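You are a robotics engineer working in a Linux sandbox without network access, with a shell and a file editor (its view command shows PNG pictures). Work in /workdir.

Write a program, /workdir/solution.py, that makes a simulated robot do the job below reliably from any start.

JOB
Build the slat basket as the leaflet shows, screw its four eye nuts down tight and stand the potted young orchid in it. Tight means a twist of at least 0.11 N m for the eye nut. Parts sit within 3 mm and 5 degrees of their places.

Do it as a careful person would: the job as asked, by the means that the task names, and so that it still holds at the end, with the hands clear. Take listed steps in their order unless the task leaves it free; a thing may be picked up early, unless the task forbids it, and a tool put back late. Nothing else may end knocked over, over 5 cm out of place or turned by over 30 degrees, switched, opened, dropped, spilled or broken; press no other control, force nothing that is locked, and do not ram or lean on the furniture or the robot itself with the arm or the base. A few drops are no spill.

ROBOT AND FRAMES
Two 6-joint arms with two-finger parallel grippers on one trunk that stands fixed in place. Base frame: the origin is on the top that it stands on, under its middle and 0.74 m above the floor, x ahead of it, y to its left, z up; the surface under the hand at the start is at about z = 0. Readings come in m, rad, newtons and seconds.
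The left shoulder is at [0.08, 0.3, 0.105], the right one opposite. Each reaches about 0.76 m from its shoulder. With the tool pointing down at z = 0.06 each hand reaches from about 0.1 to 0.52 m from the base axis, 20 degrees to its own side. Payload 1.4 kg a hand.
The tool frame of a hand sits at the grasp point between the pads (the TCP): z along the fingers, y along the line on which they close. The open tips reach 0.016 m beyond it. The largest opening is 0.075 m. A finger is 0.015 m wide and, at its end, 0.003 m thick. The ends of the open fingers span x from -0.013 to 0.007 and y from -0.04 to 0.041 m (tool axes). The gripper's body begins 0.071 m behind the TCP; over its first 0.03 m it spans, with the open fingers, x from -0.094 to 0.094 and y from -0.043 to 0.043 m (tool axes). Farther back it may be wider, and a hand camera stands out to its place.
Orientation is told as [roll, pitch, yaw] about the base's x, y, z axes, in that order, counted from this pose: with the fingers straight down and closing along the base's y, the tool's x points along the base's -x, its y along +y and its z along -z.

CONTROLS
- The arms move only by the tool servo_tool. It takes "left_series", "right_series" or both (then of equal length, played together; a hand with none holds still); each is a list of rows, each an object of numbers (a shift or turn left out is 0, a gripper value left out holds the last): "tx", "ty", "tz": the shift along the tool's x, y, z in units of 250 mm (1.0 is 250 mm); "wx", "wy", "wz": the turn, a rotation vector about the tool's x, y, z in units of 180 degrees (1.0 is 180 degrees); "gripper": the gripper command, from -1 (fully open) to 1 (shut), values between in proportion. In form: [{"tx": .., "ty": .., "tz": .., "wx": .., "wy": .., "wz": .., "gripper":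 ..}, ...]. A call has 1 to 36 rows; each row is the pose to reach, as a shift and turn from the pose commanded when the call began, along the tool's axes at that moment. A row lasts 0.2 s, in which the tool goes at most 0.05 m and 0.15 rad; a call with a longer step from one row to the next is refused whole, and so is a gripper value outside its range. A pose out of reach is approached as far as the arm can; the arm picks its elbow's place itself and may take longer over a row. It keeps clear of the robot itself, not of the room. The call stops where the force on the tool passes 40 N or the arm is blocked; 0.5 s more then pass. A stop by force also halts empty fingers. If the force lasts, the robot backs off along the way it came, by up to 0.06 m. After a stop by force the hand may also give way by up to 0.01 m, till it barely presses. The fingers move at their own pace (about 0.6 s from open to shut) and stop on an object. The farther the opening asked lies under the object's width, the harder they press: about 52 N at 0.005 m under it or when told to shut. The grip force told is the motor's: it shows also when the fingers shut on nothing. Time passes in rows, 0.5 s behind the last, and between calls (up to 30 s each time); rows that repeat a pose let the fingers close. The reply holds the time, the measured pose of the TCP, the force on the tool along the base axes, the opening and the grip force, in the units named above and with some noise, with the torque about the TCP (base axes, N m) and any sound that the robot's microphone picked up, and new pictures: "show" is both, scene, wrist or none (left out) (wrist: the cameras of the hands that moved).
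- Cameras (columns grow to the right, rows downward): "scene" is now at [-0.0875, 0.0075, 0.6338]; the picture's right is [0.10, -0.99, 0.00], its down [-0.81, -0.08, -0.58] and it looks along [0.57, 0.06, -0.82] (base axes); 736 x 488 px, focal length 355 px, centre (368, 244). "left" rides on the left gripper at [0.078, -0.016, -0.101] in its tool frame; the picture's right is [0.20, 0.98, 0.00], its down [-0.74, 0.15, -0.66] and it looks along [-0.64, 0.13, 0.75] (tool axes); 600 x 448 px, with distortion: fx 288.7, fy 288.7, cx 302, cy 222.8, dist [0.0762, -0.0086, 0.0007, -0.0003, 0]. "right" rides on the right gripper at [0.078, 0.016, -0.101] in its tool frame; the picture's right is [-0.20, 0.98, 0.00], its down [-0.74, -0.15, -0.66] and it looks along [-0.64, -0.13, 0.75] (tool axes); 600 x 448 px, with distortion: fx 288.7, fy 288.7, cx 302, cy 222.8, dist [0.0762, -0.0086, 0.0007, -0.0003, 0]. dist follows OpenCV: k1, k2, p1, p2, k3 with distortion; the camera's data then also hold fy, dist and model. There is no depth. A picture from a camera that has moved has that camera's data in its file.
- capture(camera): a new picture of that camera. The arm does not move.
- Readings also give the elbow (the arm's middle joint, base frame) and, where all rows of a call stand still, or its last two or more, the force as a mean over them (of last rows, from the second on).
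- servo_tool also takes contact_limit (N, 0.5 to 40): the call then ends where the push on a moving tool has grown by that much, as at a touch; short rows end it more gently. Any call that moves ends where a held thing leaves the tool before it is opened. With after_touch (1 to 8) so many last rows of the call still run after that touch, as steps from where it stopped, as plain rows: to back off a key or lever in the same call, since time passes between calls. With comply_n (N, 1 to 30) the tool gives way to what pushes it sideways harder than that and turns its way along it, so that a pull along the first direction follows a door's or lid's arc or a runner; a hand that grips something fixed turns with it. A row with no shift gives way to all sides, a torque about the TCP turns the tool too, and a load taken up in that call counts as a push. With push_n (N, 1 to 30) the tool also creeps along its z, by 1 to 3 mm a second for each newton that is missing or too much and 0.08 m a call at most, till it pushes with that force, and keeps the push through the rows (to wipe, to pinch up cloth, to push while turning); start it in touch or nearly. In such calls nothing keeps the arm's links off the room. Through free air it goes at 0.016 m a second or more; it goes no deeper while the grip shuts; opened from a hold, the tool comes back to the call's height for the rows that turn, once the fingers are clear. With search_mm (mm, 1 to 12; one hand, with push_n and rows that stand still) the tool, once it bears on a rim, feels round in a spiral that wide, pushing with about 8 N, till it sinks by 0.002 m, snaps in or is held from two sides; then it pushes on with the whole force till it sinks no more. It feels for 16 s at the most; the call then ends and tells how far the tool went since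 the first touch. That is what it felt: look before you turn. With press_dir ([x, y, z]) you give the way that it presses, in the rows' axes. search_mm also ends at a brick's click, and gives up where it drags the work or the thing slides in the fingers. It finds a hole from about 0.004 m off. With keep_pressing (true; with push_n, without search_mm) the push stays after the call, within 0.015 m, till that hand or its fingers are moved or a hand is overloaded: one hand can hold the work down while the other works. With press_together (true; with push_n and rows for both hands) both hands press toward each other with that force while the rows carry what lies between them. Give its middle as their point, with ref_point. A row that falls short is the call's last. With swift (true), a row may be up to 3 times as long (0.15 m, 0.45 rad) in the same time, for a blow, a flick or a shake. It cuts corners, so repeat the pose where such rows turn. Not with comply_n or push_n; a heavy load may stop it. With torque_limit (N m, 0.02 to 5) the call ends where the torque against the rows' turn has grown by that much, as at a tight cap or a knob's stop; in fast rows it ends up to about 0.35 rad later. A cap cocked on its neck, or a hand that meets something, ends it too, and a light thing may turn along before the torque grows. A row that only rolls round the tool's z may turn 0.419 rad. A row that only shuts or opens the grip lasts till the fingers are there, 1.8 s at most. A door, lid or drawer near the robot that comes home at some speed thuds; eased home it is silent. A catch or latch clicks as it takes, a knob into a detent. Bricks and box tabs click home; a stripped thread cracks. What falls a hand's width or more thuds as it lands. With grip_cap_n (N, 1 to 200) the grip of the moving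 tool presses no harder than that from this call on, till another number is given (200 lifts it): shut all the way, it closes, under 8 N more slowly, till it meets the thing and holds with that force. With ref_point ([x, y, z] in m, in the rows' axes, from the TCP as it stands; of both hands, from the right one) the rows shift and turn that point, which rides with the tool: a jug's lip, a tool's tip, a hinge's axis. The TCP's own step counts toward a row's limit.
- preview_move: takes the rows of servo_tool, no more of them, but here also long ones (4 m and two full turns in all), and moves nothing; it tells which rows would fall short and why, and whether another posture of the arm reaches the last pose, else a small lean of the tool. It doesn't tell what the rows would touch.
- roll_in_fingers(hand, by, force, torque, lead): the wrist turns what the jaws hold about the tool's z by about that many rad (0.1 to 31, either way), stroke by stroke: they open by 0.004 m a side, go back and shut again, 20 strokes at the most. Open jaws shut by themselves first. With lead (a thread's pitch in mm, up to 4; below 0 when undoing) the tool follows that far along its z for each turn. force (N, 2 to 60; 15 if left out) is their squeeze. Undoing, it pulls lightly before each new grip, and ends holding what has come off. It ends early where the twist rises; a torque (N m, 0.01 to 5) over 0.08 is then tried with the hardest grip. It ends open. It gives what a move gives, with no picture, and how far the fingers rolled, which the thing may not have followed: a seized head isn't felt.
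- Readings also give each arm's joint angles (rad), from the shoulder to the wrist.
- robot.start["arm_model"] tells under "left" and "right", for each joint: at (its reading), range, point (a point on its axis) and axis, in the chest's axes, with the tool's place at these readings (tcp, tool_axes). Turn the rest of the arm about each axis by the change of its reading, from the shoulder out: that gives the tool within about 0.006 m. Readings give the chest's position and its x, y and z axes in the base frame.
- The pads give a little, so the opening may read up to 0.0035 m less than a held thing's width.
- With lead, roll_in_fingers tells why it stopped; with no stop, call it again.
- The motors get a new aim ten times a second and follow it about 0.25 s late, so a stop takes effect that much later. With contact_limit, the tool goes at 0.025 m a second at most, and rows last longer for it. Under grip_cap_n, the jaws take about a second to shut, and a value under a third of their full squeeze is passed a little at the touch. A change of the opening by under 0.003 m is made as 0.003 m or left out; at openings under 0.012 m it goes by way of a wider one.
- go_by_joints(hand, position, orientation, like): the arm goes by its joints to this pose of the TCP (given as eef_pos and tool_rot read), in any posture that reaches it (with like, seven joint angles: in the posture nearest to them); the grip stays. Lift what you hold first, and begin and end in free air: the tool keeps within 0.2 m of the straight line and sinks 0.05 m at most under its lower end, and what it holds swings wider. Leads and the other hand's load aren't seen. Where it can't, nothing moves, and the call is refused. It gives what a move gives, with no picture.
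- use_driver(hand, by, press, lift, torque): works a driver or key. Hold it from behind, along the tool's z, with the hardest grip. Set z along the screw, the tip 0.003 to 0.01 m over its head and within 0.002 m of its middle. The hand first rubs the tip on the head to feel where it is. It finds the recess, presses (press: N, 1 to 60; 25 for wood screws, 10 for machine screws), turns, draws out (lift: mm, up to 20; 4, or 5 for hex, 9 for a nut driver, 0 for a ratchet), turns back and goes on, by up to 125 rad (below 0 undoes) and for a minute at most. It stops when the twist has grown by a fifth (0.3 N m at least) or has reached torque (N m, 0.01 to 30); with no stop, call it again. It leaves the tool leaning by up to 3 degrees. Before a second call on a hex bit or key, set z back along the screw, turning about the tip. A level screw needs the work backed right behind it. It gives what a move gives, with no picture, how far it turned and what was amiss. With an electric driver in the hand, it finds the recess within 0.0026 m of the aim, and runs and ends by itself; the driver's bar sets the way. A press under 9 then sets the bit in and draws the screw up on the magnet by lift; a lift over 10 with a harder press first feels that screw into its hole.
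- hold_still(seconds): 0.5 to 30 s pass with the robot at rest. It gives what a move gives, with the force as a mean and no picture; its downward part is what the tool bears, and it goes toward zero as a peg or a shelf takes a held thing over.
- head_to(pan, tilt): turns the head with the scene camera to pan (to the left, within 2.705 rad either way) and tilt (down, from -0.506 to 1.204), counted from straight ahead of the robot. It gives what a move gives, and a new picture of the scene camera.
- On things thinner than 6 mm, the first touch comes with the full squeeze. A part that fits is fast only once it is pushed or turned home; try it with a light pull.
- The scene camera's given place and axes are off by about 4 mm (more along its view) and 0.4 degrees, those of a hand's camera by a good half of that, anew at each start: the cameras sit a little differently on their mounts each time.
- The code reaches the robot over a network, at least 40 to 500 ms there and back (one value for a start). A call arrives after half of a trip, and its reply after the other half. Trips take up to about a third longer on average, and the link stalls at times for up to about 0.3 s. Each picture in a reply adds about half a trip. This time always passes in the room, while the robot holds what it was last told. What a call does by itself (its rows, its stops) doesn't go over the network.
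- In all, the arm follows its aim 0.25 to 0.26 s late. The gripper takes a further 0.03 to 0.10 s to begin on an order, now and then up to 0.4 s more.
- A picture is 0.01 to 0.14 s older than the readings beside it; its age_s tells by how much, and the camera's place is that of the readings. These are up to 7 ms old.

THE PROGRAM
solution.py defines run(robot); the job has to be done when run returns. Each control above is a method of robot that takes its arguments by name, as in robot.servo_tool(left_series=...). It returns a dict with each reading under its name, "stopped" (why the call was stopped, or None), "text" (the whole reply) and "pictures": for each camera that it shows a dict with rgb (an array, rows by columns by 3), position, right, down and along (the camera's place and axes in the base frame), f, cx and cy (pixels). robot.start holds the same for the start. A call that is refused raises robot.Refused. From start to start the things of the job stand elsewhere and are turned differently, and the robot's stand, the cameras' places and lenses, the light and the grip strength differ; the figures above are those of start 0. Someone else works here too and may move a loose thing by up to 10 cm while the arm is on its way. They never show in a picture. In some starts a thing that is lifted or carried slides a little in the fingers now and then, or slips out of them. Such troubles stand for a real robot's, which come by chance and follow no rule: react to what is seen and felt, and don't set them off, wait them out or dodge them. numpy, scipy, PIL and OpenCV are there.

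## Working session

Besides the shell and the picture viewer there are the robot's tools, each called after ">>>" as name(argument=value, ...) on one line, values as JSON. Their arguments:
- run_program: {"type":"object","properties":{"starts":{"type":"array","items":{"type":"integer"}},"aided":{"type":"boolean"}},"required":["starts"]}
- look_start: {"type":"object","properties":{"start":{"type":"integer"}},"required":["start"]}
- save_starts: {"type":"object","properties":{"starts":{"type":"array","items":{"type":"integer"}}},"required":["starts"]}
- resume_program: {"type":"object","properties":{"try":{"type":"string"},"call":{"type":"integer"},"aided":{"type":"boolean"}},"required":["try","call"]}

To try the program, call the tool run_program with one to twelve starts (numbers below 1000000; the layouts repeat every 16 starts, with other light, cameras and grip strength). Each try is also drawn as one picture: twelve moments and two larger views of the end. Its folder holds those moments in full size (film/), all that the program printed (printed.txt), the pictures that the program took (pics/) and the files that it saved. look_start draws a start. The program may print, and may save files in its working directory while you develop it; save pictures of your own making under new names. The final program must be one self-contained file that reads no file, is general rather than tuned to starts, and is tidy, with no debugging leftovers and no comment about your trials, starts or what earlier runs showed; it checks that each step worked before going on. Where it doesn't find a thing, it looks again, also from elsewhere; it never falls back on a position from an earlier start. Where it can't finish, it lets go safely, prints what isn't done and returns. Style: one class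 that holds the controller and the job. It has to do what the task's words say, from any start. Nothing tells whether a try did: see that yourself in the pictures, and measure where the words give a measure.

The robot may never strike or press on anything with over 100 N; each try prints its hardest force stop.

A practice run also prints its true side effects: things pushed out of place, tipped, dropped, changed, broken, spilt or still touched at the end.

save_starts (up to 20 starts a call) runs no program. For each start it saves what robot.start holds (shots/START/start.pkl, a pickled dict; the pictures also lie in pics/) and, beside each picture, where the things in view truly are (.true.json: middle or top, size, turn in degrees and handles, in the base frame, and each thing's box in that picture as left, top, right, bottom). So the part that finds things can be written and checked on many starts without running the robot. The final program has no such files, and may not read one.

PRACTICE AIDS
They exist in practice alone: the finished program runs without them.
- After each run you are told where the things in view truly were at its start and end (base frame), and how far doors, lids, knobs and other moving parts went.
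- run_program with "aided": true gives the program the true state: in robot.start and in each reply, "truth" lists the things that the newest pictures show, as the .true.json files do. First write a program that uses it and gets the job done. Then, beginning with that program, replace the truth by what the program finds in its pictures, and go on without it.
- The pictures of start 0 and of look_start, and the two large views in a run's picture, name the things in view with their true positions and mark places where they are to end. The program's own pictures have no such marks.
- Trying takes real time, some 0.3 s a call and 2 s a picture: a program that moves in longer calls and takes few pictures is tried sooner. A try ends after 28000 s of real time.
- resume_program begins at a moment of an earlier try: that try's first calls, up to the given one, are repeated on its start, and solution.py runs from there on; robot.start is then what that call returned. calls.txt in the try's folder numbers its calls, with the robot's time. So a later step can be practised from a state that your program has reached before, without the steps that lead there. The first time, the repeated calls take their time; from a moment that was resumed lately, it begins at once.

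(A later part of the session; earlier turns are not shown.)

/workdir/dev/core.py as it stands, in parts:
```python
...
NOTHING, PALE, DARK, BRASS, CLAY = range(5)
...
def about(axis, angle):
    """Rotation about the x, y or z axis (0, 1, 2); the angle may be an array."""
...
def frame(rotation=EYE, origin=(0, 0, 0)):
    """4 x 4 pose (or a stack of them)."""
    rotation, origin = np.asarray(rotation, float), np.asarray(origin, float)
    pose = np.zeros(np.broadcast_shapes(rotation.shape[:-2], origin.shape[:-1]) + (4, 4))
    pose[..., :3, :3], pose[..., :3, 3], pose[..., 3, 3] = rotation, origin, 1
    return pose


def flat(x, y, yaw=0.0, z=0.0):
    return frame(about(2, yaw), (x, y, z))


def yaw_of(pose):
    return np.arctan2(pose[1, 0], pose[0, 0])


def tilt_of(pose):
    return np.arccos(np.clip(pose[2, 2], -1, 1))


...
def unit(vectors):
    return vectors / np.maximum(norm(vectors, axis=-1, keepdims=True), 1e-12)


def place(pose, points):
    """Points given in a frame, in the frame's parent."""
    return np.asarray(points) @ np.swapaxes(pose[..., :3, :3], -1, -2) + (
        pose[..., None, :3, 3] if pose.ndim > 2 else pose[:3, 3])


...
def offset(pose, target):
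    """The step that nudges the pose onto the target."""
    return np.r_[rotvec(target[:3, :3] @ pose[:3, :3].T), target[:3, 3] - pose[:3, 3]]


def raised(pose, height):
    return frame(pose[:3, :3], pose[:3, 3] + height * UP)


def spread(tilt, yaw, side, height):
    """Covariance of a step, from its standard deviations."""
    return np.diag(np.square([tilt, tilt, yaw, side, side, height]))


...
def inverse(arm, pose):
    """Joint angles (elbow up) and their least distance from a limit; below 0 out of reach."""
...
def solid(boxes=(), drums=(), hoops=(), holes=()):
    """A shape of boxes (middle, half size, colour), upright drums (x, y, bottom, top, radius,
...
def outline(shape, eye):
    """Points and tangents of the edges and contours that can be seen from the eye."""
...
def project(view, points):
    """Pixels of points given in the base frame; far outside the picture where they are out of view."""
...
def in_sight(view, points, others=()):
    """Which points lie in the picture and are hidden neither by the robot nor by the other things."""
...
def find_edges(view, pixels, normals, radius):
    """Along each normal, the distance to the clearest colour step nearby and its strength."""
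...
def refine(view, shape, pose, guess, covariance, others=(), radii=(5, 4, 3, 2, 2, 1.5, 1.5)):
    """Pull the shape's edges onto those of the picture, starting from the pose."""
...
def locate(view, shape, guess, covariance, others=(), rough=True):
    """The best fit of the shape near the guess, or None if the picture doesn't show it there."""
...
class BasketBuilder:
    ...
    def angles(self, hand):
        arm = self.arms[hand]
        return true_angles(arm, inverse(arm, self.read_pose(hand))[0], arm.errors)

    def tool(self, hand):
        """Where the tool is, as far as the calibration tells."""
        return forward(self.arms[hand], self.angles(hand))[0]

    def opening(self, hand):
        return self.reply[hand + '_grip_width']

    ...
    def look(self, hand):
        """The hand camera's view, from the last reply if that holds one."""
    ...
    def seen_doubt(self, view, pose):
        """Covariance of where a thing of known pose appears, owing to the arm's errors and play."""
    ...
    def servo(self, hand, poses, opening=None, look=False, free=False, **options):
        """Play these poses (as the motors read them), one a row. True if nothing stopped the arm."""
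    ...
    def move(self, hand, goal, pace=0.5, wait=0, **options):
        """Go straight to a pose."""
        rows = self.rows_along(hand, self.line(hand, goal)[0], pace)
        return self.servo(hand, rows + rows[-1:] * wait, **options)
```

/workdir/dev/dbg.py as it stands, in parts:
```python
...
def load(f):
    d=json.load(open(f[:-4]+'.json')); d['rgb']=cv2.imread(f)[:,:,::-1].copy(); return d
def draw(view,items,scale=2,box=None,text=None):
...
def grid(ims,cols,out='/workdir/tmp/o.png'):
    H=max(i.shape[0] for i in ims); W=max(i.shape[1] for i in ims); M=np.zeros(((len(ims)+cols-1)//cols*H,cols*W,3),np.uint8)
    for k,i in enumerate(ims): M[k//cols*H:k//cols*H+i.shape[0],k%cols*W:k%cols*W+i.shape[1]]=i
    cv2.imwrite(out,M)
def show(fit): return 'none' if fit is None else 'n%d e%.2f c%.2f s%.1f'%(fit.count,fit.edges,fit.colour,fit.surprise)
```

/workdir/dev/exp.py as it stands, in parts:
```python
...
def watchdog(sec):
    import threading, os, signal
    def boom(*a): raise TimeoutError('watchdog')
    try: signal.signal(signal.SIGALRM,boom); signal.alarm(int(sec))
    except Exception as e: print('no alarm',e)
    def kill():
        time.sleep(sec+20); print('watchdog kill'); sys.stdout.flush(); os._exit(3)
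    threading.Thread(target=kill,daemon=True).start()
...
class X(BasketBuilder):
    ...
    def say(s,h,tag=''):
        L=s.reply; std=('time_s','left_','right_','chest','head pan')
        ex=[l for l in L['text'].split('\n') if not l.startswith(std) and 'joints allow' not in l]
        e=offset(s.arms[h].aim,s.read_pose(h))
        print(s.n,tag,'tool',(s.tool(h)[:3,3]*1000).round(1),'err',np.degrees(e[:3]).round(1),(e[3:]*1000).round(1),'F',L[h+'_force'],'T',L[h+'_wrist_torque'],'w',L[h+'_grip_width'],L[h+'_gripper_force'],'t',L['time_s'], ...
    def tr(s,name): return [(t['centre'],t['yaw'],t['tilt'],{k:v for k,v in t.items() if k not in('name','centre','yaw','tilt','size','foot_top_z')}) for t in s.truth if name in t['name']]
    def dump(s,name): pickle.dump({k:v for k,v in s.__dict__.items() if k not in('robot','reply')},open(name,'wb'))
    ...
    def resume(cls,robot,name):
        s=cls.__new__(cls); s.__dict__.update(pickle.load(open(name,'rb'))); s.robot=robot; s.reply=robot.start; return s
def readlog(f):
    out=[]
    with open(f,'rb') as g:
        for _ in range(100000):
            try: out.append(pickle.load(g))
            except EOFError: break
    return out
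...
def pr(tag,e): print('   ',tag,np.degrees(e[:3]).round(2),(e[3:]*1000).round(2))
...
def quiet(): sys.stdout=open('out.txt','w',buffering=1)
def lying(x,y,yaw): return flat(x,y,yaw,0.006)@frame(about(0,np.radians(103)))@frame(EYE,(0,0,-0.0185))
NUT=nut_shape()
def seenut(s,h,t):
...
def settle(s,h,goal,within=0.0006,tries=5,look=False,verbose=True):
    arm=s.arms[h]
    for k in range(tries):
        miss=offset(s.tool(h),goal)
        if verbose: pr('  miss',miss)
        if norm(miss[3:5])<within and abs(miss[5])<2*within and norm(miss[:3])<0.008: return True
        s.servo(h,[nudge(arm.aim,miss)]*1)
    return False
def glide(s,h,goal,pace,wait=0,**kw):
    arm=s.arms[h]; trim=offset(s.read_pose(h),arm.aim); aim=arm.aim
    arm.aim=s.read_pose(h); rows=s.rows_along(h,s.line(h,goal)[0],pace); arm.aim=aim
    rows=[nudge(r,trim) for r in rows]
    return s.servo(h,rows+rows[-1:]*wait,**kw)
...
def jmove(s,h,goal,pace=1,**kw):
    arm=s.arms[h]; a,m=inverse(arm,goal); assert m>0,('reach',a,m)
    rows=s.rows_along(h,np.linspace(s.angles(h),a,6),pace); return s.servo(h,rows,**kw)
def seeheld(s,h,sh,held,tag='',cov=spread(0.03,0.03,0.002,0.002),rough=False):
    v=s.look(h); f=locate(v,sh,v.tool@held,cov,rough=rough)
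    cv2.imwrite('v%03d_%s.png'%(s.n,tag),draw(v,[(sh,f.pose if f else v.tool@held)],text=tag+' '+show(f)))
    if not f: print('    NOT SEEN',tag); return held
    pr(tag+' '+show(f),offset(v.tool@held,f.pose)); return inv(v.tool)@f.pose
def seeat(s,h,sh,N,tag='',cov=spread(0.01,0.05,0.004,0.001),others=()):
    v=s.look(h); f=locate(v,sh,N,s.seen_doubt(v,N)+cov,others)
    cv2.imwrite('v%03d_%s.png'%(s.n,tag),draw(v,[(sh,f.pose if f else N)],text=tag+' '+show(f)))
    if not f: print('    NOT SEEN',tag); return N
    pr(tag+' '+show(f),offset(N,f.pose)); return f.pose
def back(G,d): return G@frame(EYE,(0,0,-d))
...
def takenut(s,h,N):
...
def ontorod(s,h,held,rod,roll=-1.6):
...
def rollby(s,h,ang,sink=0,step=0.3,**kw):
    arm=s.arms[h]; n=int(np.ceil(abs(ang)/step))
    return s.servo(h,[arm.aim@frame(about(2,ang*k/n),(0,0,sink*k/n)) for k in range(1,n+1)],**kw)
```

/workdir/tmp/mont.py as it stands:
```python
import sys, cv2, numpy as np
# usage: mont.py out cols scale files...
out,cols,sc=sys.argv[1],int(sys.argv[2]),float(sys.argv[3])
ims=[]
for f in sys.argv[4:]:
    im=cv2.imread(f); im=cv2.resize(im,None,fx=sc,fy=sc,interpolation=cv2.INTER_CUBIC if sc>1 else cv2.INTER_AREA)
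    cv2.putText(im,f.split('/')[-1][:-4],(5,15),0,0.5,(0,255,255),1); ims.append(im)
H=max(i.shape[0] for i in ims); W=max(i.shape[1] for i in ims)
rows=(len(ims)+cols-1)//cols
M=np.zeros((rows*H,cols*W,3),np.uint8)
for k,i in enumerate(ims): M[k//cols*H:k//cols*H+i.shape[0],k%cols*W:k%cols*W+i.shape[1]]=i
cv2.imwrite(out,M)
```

```bash
cd /workdir; R=$(ls -d runs/* | tail -1); cat $R/out.txt | cut -c1-330; ls $R/pics
```

```text
tilt 0 stopped True up in tool [ 0.003  0.004 -1.   ] deg 0.2 TCP z 16.2 model low -0.4 finger low -0.4 tip -0.3
    F [1.5 1.3 8.7] T [ 0.09  0.18 -0.03] lever [-20.  10.   2.] TCP z 15.7
tilt 25 stopped True up in tool [ 0.42  -0.007 -0.907] deg 24.9 TCP z 18.1 model low 1.7 finger low 1.7 tip 1.7
    F [1.  1.8 4.9] T [ 0.07  0.13 -0.05] lever [-26.  14.   0.] TCP z 17.4
tilt 35 stopped True up in tool [ 0.575 -0.002 -0.818] deg 35.1 TCP z 18.1 model low 2.8 finger low 2.8 tip 2.8
    F [0.1 1.5 3.5] T [ 0.    0.11 -0.07] lever [-34.   0.   1.] TCP z 17.1
tilt 40 stopped True up in tool [ 0.64   0.005 -0.769] deg 39.8 TCP z 20.9 model low 6.1 finger low 6.1 tip 6.4
    F [0.2 0.6 8.1] T [ 0.88  0.19 -0.11] lever [-24. 108.  -7.] TCP z 20.6
tilt 45 stopped True up in tool [ 0.713  0.006 -0.701] deg 45.5 TCP z 31.7 model low 14.2 finger low 17.8 tip 18.1
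    F [-1.6 -0.1  6.2] T [ 0.63 -0.14  0.12] lever [ 21. 100.   7.] TCP z 30.6
tilt 50 stopped True up in tool [ 0.768 -0.    -0.64 ] deg 50.2 TCP z 39.9 model low 13.1 finger low 21.3 tip 27.0
    F [2.1 2.4 7.7] T [ 0.87  0.2  -0.28] lever [-32. 105. -24.] TCP z 39.0
tilt 56 stopped True up in tool [ 0.84   0.005 -0.543] deg 57.1 TCP z 52.0 model low 11.5 finger low 23.0 tip 40.6
    F [2.3 1.9 4.4] T [ 0.51  0.09 -0.21] lever [-28.  96. -27.] TCP z 50.8
tilt 0 stopped True up in tool [ 0.001 -0.001 -1.   ] deg 0.1 TCP z 16.5 model low -0.0 finger low -0.0 tip -0.0
    F [1.4 1.9 8.5] T [ 0.1   0.22 -0.05] lever [-25.  12.   2.] TCP z 15.6
tilt -35 stopped True up in tool [-0.573 -0.    -0.82 ] deg -35.0 TCP z 17.9 model low 0.9 finger low 0.9 tip 0.9
    F [-1.1 -1.8  8.5] T [-0.02  0.2   0.08] lever [-24.  -1.  -3.] TCP z 17.2
tilt -45 stopped True up in tool [-0.708 -0.002 -0.706] deg -45.1 TCP z 17.3 model low 1.3 finger low 1.3 tip 1.3
    F [ 1.5 -3.1  7.9] T [-0.01  0.19  0.1 ] lever [-24.  -3.   3.] TCP z 17.0
tilt -50 stopped True up in tool [-0.766 -0.006 -0.643] deg -50.0 TCP z 16.8 model low -3.9 finger low 1.5 tip 1.5
    F [ 0.1 -1.9  4.4] T [-0.03  0.11  0.06] lever [-26.  -6.  -2.] TCP z 16.5
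tilt -56 stopped True up in tool [-0.823  0.002 -0.568] deg -55.4 TCP z 21.9 model low -10.2 finger low 7.6 tip 7.7
    F [-0.4  1.2 10.5] T [-1.59 -0.14 -0.2 ] lever [  11. -150.   18.] TCP z 20.7
tilt -62 stopped True up in tool [-0.881 -0.    -0.473] deg -61.8 TCP z 38.1 model low -9.2 finger low 25.0 tip 25.0
    F [-2.2  1.9  9.8] T [-1.36 -0.12 -0.19] lever [   8. -132.   27.] TCP z 37.5
tilt 0 stopped True up in tool [-0.008 -0.001 -1.   ] deg -0.4 TCP z 16.4 model low -0.2 finger low -0.2 tip -0.2
    F [1.7 1.4 8.9] T [ 0.11  0.23 -0.03] lever [-25.  12.   3.] TCP z 15.5
074_left.json
074_left.png
083_scene.json
083_scene.png
107_scene.json
107_scene.png
125_scene.json
125_scene.png
137_scene.json
137_scene.png
161_scene.json
161_scene.png
```

```bash
cd /workdir
cat >> dev/exp.py <<'EOF'
def ringgrip(flip,tilt):
    # lying nut frame -> tool; flip -1: camera toward collar (back low)
    R=about(0,np.radians(tilt-103))@about(2,flip*np.pi/2)@DOWN
    at=np.array([-0.0045 if flip<0 else 0.005,0,0.0135])
    return frame(R,EYE_HEIGHT*UP-R@at)
def ontable(N): return lying(*place(N,[0,0,0.0185])[:2],yaw_of(N))
def standnut2(s,h,t,spot=(0.41,0.41)):
    arm=s.arms[h]
    N,G=seenut(s,h,t)
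    G=G@frame(EYE,(0,0,-0.0135))
    s.move(h,G,pace=0.2,wait=1); s.say(h,'down')
    s.servo(h,[arm.aim]*4,opening=0); s.say(h,'shut'); held=inv(s.tool(h))@N; assert s.opening(h)>0.02
    s.move(h,raised(G,0.12),pace=0.7,look=True); held=seeheld(s,h,NUT,held,'held'); assert s.opening(h)>0.02
    N=max([lying(*spot,np.radians(a)) for a in(0,180)],key=lambda N:inverse(arm,N@inv(held))[1])
    jmove(s,h,raised(N@inv(held),0.12)); s.move(h,raised(N@inv(held),0.001),pace=0.4,wait=1); s.say(h,'put')
    s.servo(h,[arm.aim]*3,opening=0.045); s.move(h,raised(s.tool(h),0.06),look=True); print(s.tr('nut'))
    N=seeat(s,h,NUT,N,'lying'); N=ontable(N)
    flip,tilt=max(((1,47),(-1,33)),key=lambda f:inverse(arm,N@ringgrip(*f))[1]); rel=ringgrip(flip,tilt); print(flip,tilt,(N@rel).round(3))
    jmove(s,h,raised(N@rel,0.08),opening=0.045); s.move(h,raised(N@rel,0.025),look=True,wait=1,free=True); N=seeat(s,h,NUT,N,'tilted',spread(0.003,0.05,0.004,0.0003))
    s.move(h,raised(N@rel,0.005),pace=0.3,wait=1); settle(s,h,raised(N@rel,0.005),0.001,2)
    glide(s,h,raised(N@rel,-0.003),pace=0.05,contact_limit=3); s.say(h,'down'); pr('at',offset(N@rel,s.tool(h)))
    s.servo(h,[arm.aim]*4,opening=0,look=True); s.say(h,'shut'); held=inv(s.tool(h))@N; held=seeheld(s,h,NUT,held,'held'); assert 0.028>s.opening(h)>0.02
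    s.move(h,raised(s.tool(h),0.05),pace=0.5,look=True); held=seeheld(s,h,NUT,held,'held'); print(s.tr('nut')); assert 0.028>s.opening(h)>0.02
    def stand(yaw): 
        P=flat(*spot,yaw)@frame(about(0,np.radians(17))); return raised(P,COLLAR/2*np.sin(np.radians(17)))
    S=stand(yaw_of(N)); print(inverse(arm,S@inv(held)))
    s.move(h,raised(S@inv(held),0.05),pace=1); s.move(h,raised(S@inv(held),0.006),pace=0.4,look=True,wait=1); s.say(h,'above'); print(s.tr('nut')); held=seeheld(s,h,NUT,held,'held')
    s.move(h,raised(S@inv(held),-0.005),pace=0.03,contact_limit=3,look=True); s.say(h,'touch'); print(s.tr('nut'),(s.tool(h)@held)[:3,3])
    s.servo(h,[arm.aim]*3,opening=0.045,look=True); print(s.tr('nut'))
    s.move(h,back(s.tool(h),0.04),pace=0.4,look=True); print(s.tr('nut')); assert s.tr('nut')[-1][2]<5 or any(t[2]<5 for t in s.tr('nut'))
    N=seeat(s,h,NUT,flat(*S[:2,3],yaw_of(S)),'standing',spread(0.003,0.1,0.005,0.001))
    s.move(h,raised(s.tool(h),0.05),pace=0.8)
    return N
EOF
cat > solution.py <<'EOF'
import sys; sys.path.insert(0,'/workdir/dev')
from exp import *
def run(robot):
    watchdog(900); quiet()
    s=X.resume(robot,'/workdir/runs/009_start9/state53.pkl'); h='left'; arm=s.arms[h]
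    T=json.load(open('/workdir/shots/9/pics/000_scene.true.json'))['things']
    def near(T,x,y): return min(T,key=lambda t:np.hypot(t['centre'][0]-x,t['centre'][1]-y))
    N=standnut2(s,h,near(T,0.172,0.04)); s.dump('state%d.pkl'%s.n)
    held=takenut(s,h,N); s.held=held; s.dump('state%d.pkl'%s.n)
    rod=int(np.argmin(norm(place(s.basket.pose,np.c_[RODS,[0]*4])[:,:2]-[0.27,0.21],axis=1)))
    held=ontorod(s,h,held,rod,roll=1.6); s.held=held; s.dump('state%d.pkl'%s.n)
    print(s.angles(h))
    rollby(s,h,0.4,look=True); s.say(h,'roll'); print(s.angles(h),s.tr('nut'))
EOF
```

```text
(no output)
```

>>> resume_program(try="009_start9", call=53, aided=true)

```text
start 9: the program crashed; ended at 142 s after 9 calls; force stops 0; side effects: none; picture: runs/017_start9/film.png
truly, at the start (base frame, m): slat basket floor middle [0.318, 0.162, 0.049], turned -86.0 degrees; dark slat middle [0.222, 0.396, 0.008], turned -9.0 degrees; dark slat middle [0.222, 0.302, 0.008], turned 159.0 degrees; pale slat middle [0.315, -0.005, 0.008], turned -56.0 degrees; pale slat middle [0.163, 0.153, 0.008], turned 17.0 degrees; dark slat middle [0.463, 0.366, 0.008], turned 82.0 degrees; dark slat middle [0.236, 0.49, 0.008], turned 13.0 degrees; pale slat middle [0.372, 0.312, 0.008], turned -123.0 degrees; pale slat middle [0.14, -0.033, 0.008], turned 156.0 degrees; potted young orchid middle [0.366, -0.266, 0.06], turned -27.0 degrees; eye nut middle [0.455, 0.134, 0.006], turned 154.0 degrees; eye nut middle [0.177, 0.229, 0.006], turned -105.0 degrees; eye nut middle [0.431, -0.125, 0.006], turned -80.0 degrees; eye nut middle [0.172, 0.04, 0.006], turned -5.0 degrees; slat basket leaflet middle [0.597, 0.113, 0.133], turned -91.0 degrees; blue mister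 middle [0.403, 0.562, 0.042], turned -90.0 degrees
truly, at the end (base frame, m): slat basket floor middle [0.318, 0.16, 0.049], turned -87.0 degrees; dark slat middle [0.222, 0.396, 0.008], turned -9.0 degrees; dark slat middle [0.222, 0.302, 0.008], turned 159.0 degrees; pale slat middle [0.266, 0.157, 0.053], turned -87.0 degrees; pale slat middle [0.163, 0.153, 0.008], turned 17.0 degrees; dark slat middle [0.321, 0.109, 0.038], turned 3.0 degrees; dark slat middle [0.316, 0.212, 0.038], turned 3.0 degrees; pale slat middle [0.369, 0.163, 0.053], turned 93.0 degrees; pale slat middle [0.14, -0.033, 0.008], turned 156.0 degrees; potted young orchid middle [0.366, -0.266, 0.06], turned -27.0 degrees; eye nut middle [0.455, 0.134, 0.006], turned 154.0 degrees; eye nut middle [0.177, 0.229, 0.006], turned -105.0 degrees; eye nut middle [0.431, -0.125, 0.006], turned -80.0 degrees; eye nut middle [0.404, 0.413, 0.006], turned 178.0 degrees; blue mister middle [0.403, 0.562, 0.042], turned -90.0 degrees; blue mister middle [0.351, 0.562, 0.042], turned -90.0 degrees
Traceback (most recent call last):
  File "solution.py", line 8, in run
    N=standnut2(s,h,near(T,0.172,0.04)); s.dump('state%d.pkl'%s.n)
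  File "/workdir/dev/exp.py", line 225, in standnut2
    jmove(s,h,raised(N@rel,0.08),opening=0.045); s.move(h,raised(N@rel,0.025),look=True,wait=1,free=True); N=seeat(s,h,NUT,N,'tilted',spread(0.003,0.05,0.004,0.0003))
    ~~~~~^^^^^^^^^^^^^^^^^^^^^^^^^^^^^^^^^^^^^^
  File "/workdir/dev/exp.py", line 140, in jmove
    arm=s.arms[h]; a,m=inverse(arm,goal); assert m>0,('reach',a,m)
                                                 ^^^
AssertionError: ('reach', array([ 0.6177,  0.7914,  1.0493,  1.6783, -0.4461,  0.8277]), array(-0.1424))
```

```bash
cd /workdir; R=$(ls -d runs/* | tail -1); cat $R/out.txt | cut -c1-330; python3 tmp/mont.py tmp/o.png 4 0.4 $R/v*.png
```

```text
    nut n131 e0.77 c0.98 s0.8 [ 0.13  0.35 -0.81] [ 0.16 -2.4  -0.13]
56 down tool [169.5  34.   20.3] err [-0.2  0.1  0.2] [-1.9  0.9  2. ] F [-0.2, 0.0, -0.1] T [0.01, 0.05, -0.01] w 0.05 0.0 t 125.5 
57 shut tool [169.9  34.   20.2] err [ 0.2  0.2 -0.1] [-1.5  0.9  1.9] F [-0.5, 1.0, 0.5] T [0.01, -0.04, 0.01] w 0.0251 53.1 t 127.5 
    held n106 e0.74 c0.81 s7.9 [ 2.28 -1.23 -2.76] [-0.14  2.58  2.38]
60 put tool [408.8 416.   23.8] err [ 0.2 -0.2 -0. ] [-1.1  0.   3.8] F [-0.3, -0.4, -0.5] T [-0.01, -0.03, 0.03] w 0.0251 52.7 t 138.8 
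[([0.177, 0.229, 0.006], -105.0, 103, {}), ([0.431, -0.125, 0.006], -80.0, 103, {}), ([0.404, 0.413, 0.006], 178.0, 103, {})]
    lying n131 e0.61 c0.96 s5.7 [-0.31  0.17 -2.22] [-3.39  5.19 -2.07]
-1 33 [[-0.033 -0.999 -0.021  0.408]
 [-0.838  0.039 -0.544  0.423]
 [ 0.545  0.    -0.839  0.019]
 [ 0.     0.     0.     1.   ]]
```

View /workdir/tmp/o.png

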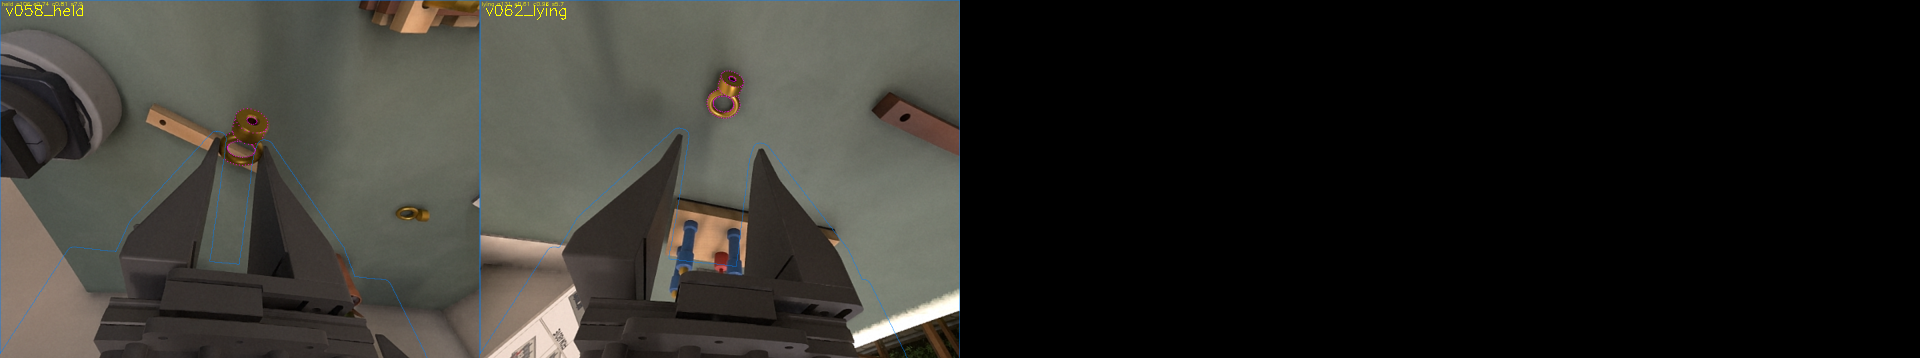

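```bash
cd /workdir; cat > tmp/b.py <<'EOF'
import sys; sys.path.insert(0,'/workdir/dev')
from exp import *
import glob
ims=[]
for f,c in (('015_start9/v058_held',(620,340)),('015_start9/v062_lying',(620,235)),('015_start9/v064_tilted',(615,275)),('015_start9/v066_held',(590,310)),('015_start9/v069_held',(580,260)),('017_start9/v062_lying',(615,235))):
    im=cv2.imread('/workdir/runs/%s.png'%f); x,y=c
    ims.append(cv2.resize(im[y-100:y+100,x-100:x+100],None,fx=3,fy=3,interpolation=cv2.INTER_CUBIC))
grid(ims,3)
EOF
python3 tmp/b.py
```

```text
(no output)
```

View /workdir/tmp/o.png

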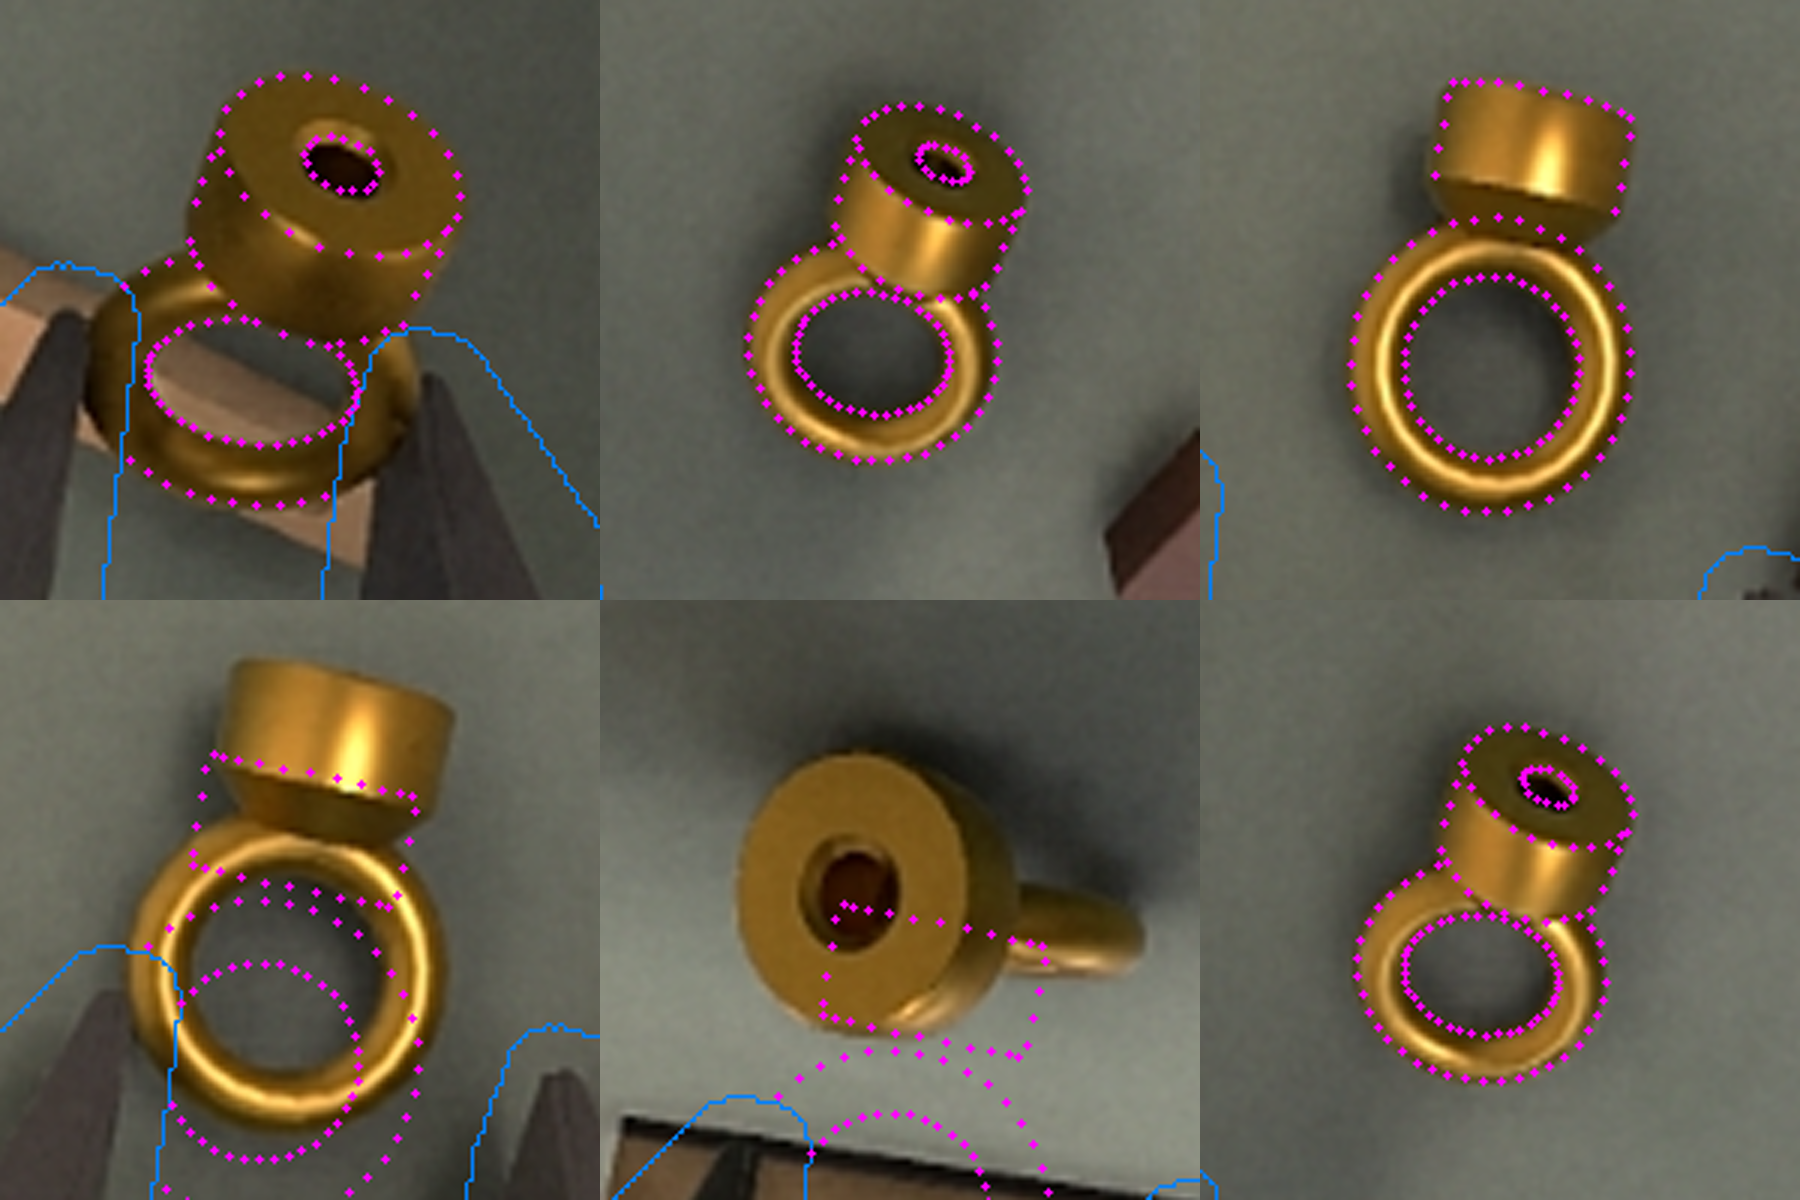

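```bash
cd /workdir; cat > tmp/nutfit.py <<'EOF'
import sys; sys.path.insert(0,'/workdir/dev')
from exp import *
import core
class R: pass
def views(run,ns):
    r=R(); L=readlog('/workdir/runs/%s/log.pkl'%run); r.start=L[0][3]
    s=X.resume(r,'/workdir/runs/009_start9/state53.pkl'); out=[]
    for n,c,kw,rep in L:
        if n in ns:
            s.reply=rep; v=s.look('left'); v.doubt=lambda N,v=v:s.seen_doubt(v,N); v.truth=[t for t in rep['truth'] if 'nut' in t['name']]; out.append(v)
    return out
V=views('011_start9',(55,57))+views('015_start9',(55,62,64,66,67,69,72,75))+views('017_start9',(55,62))
def shape(p):
    cr,ch,eh,er,ew,hr=p/1000
    return solid(drums=[(0,0,0,ch,cr,BRASS)],hoops=[(eh,er,ew,BRASS)],holes=[(0,0,0,hr,-1)])
p=np.array([8.5,9.3,23.2,10.8,2.5,3.6]); sh=shape(p); P=[]
for v in V:
    t=min(v.truth,key=lambda t:norm(np.array(t['centre'])-v.tool[:3,3])); N=lying(*t['centre'][:2],np.radians(t['yaw']))
    f=locate(v,sh,N,spread(0.02,0.05,0.004,0.002)); print(show(f),offset(N,f.pose)[3:].round(4)*1000, np.degrees(tilt_of(f.pose)).round(1)); P.append((v,N,f.pose))
def cost(p,ret=False):
    sh=shape(p); tot=0; out=[]
    for v,N,pose in P:
        f=refine(v,sh,pose,pose,spread(0.05,0.05,0.003,0.003),radii=(2,1.5,1.5))
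        pts,tan=outline(sh,place(inv(f.pose),v.pose[:3,3])); pts=place(f.pose,pts); tan=tan@f.pose[:3,:3].T; k=in_sight(v,pts); pts,tan=pts[k],tan[k]
        px=project(v,pts); n=unit((project(v,pts+1e-5*tan)-px)[:,::-1]*[1,-1]); g,st=find_edges(v,px,n,2)
        tot+=np.mean(np.log1p((g/0.4)**2)); out.append((f,N))
    return out if ret else tot/len(P)
best=cost(p); print(best)
for step in(0.4,0.2,0.1):
    for it in range(2):
        for i in (0,1,2,4,5):
            for d in(step,-step):
                q=p.copy(); q[i]+=d
                if i==4: q[3]-=d
                c=cost(q)
                if c<best: best,p=c,q; break
    print(p,best)
for f,N in cost(p,True): print(show(f),(place(f.pose,[0,0,0.0185])*1000).round(1),(place(N,[0,0,0.0185])*1000).round(1),np.degrees(tilt_of(f.pose)).round(1),np.degrees(np.arcsin(f.pose[2,0])).round(1))
ims=[]
for (v,_,_),(f,N) in zip(P,cost(p,True)):
    u=project(v,place(f.pose,[[0,0,0.0185]]))[0]; ims.append(draw(v,[(shape(p),f.pose)],scale=4,box=(u[0]-50,u[1]-50,100,100)))
grid(ims,4)
EOF
time python3 tmp/nutfit.py
```

```text
n131 e0.82 c0.98 s0.9 [-0.1 -2.6 -0.5] 102.7
n110 e0.78 c0.95 s0.9 [ 0.8 -1.1  1.4] 102.5
n132 e0.81 c0.98 s0.8 [-0.1 -2.6 -0.4] 102.8
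n133 e0.68 c0.98 s5.5 [ 2.2  3.1 -4.1] 103.6
n99 e0.91 c0.99 s4.3 [ 1.2 -0.3 -4. ] 103.1Traceback (most recent call last):
  File "/workdir/tmp/nutfit.py", line 19, in <module>
    f=locate(v,sh,N,spread(0.02,0.05,0.004,0.002)); print(show(f),offset(N,f.pose)[3:].round(4)*1000, np.degrees(tilt_of(f.pose)).round(1)); P.append((v,N,f.pose))
                                                                           ^^^^^^
AttributeError: 'NoneType' object has no attribute 'pose'

real	0m18.951s
user	0m5.210s
sys	0m10.273s
```

View /workdir/tmp/o.png

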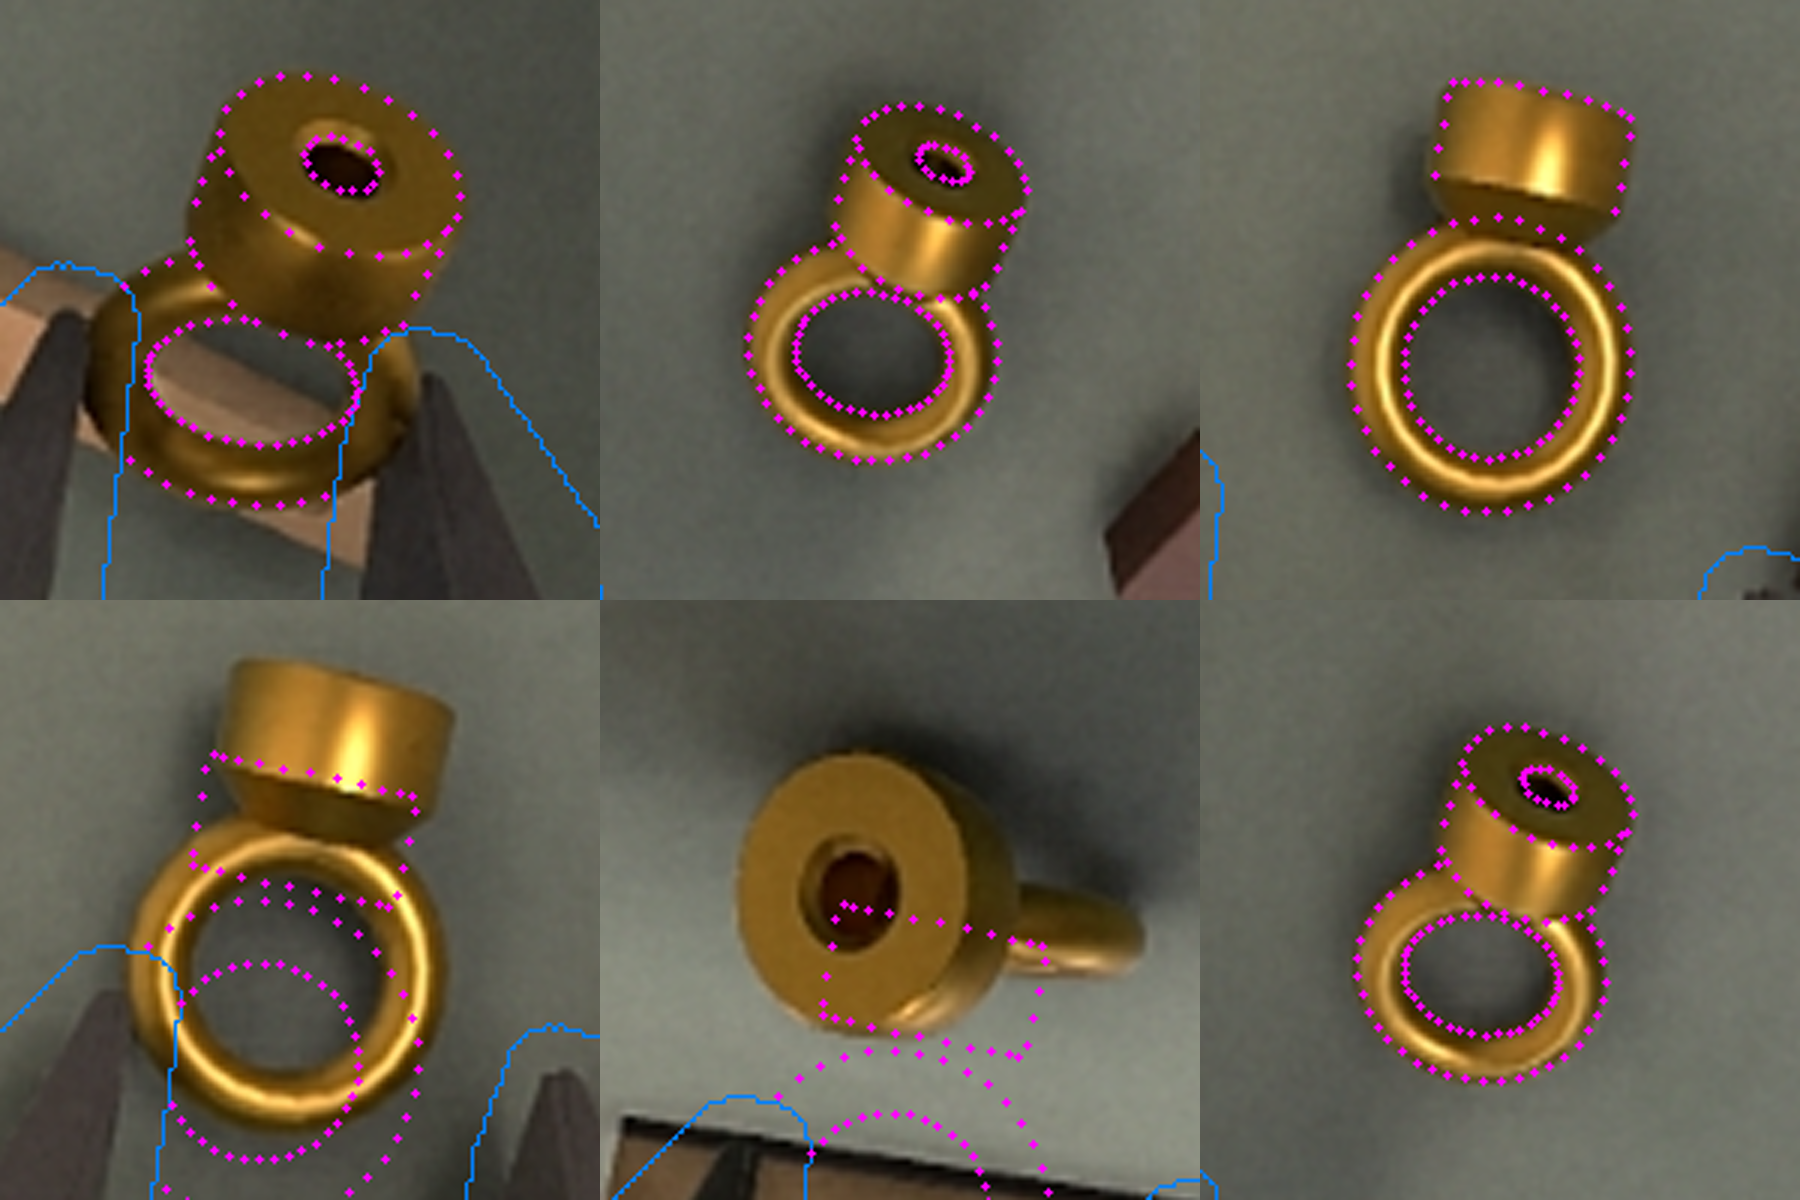

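```bash
cd /workdir; nproc; sed -i 's/; print(show(f),offset(N,f.pose)\[3:\]/\n    if f is None: print("none"); continue\n    print(show(f),offset(N,f.pose)[3:]/' tmp/nutfit.py; export OMP_NUM_THREADS=1 OPENBLAS_NUM_THREADS=1; time python3 tmp/nutfit.py
```

```text
2
n131 e0.82 c0.98 s0.9 [-0.1 -2.6 -0.5] 102.7
n110 e0.78 c0.95 s0.9 [ 0.8 -1.1  1.4] 102.5
n132 e0.81 c0.98 s0.8 [-0.1 -2.6 -0.4] 102.8
n133 e0.68 c0.98 s5.5 [ 2.2  3.1 -4.1] 103.6
n99 e0.91 c0.99 s4.3 [ 1.2 -0.3 -4. ] 103.1
none
n100 e0.86 c0.97 s3.2 [ 1.8 -1.1 -3.1] 103.8
n84 e0.79 c0.90 s8.5 [ 3.8 -0.1  0.4] 106.1
n85 e0.74 c0.88 s6.3 [ 4.7  0.6 -0.1] 105.4
n108 e0.85 c0.97 s4.1 [ 4.2  0.3 -2.5] 103.2
n132 e0.83 c0.98 s1.1 [ 0.3 -2.4 -0.4] 102.7
n133 e0.66 c0.97 s5.2 [ 3.1  2.7 -3.9] 103.6
0.7573854591227035
[ 8.9  8.5 23.2 10.8  2.5  4. ] 0.6884038962453862
[ 8.9  8.5 23.2 10.8  2.5  3.8] 0.6593710668341073
[ 8.9  8.5 23.2 10.8  2.5  3.8] 0.6593710668341073
n134 e0.86 c0.99 s0.6 [171.7  36.6   4.1] [172.  40.   6.] 101.6 -1.0
n112 e0.80 c0.95 s0.9 [169.7  38.8   5.8] [169.  41.   6.] 101.3 -0.6
n134 e0.84 c0.99 s0.8 [171.8  36.4   3.8] [172.  40.   6.] 101.6 -0.7
n134 e0.75 c0.98 s1.6 [325.8 385.1  -0.8] [324. 381.   6.] 102.7 2.2
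n99 e0.92 c0.99 s0.3 [325.8 380.7   1.4] [324. 381.   6.] 102.3 0.1
n101 e0.91 c0.95 s1.1 [325.  374.7   1.2] [323. 376.   6.] 101.8 -0.6
n85 e0.80 c0.89 s2.2 [327.7 379.3   4.4] [323. 376.   6.] 106.2 0.2
n85 e0.74 c0.88 s3.7 [329.3 381.2   3.3] [323. 376.   6.] 105.3 -2.3
n97 e0.88 c0.98 s0.4 [328.  376.3   2.5] [323. 376.   6.] 102.2 1.8
n134 e0.88 c0.98 s0.6 [172.   36.8   4.1] [172.  40.   6.] 101.7 -1.2
n133 e0.70 c0.98 s0.9 [406.9 416.6  -0.3] [404. 413.   6.] 102.6 0.4
real	0m40.675s
user	0m26.406s
sys	0m8.142s
```

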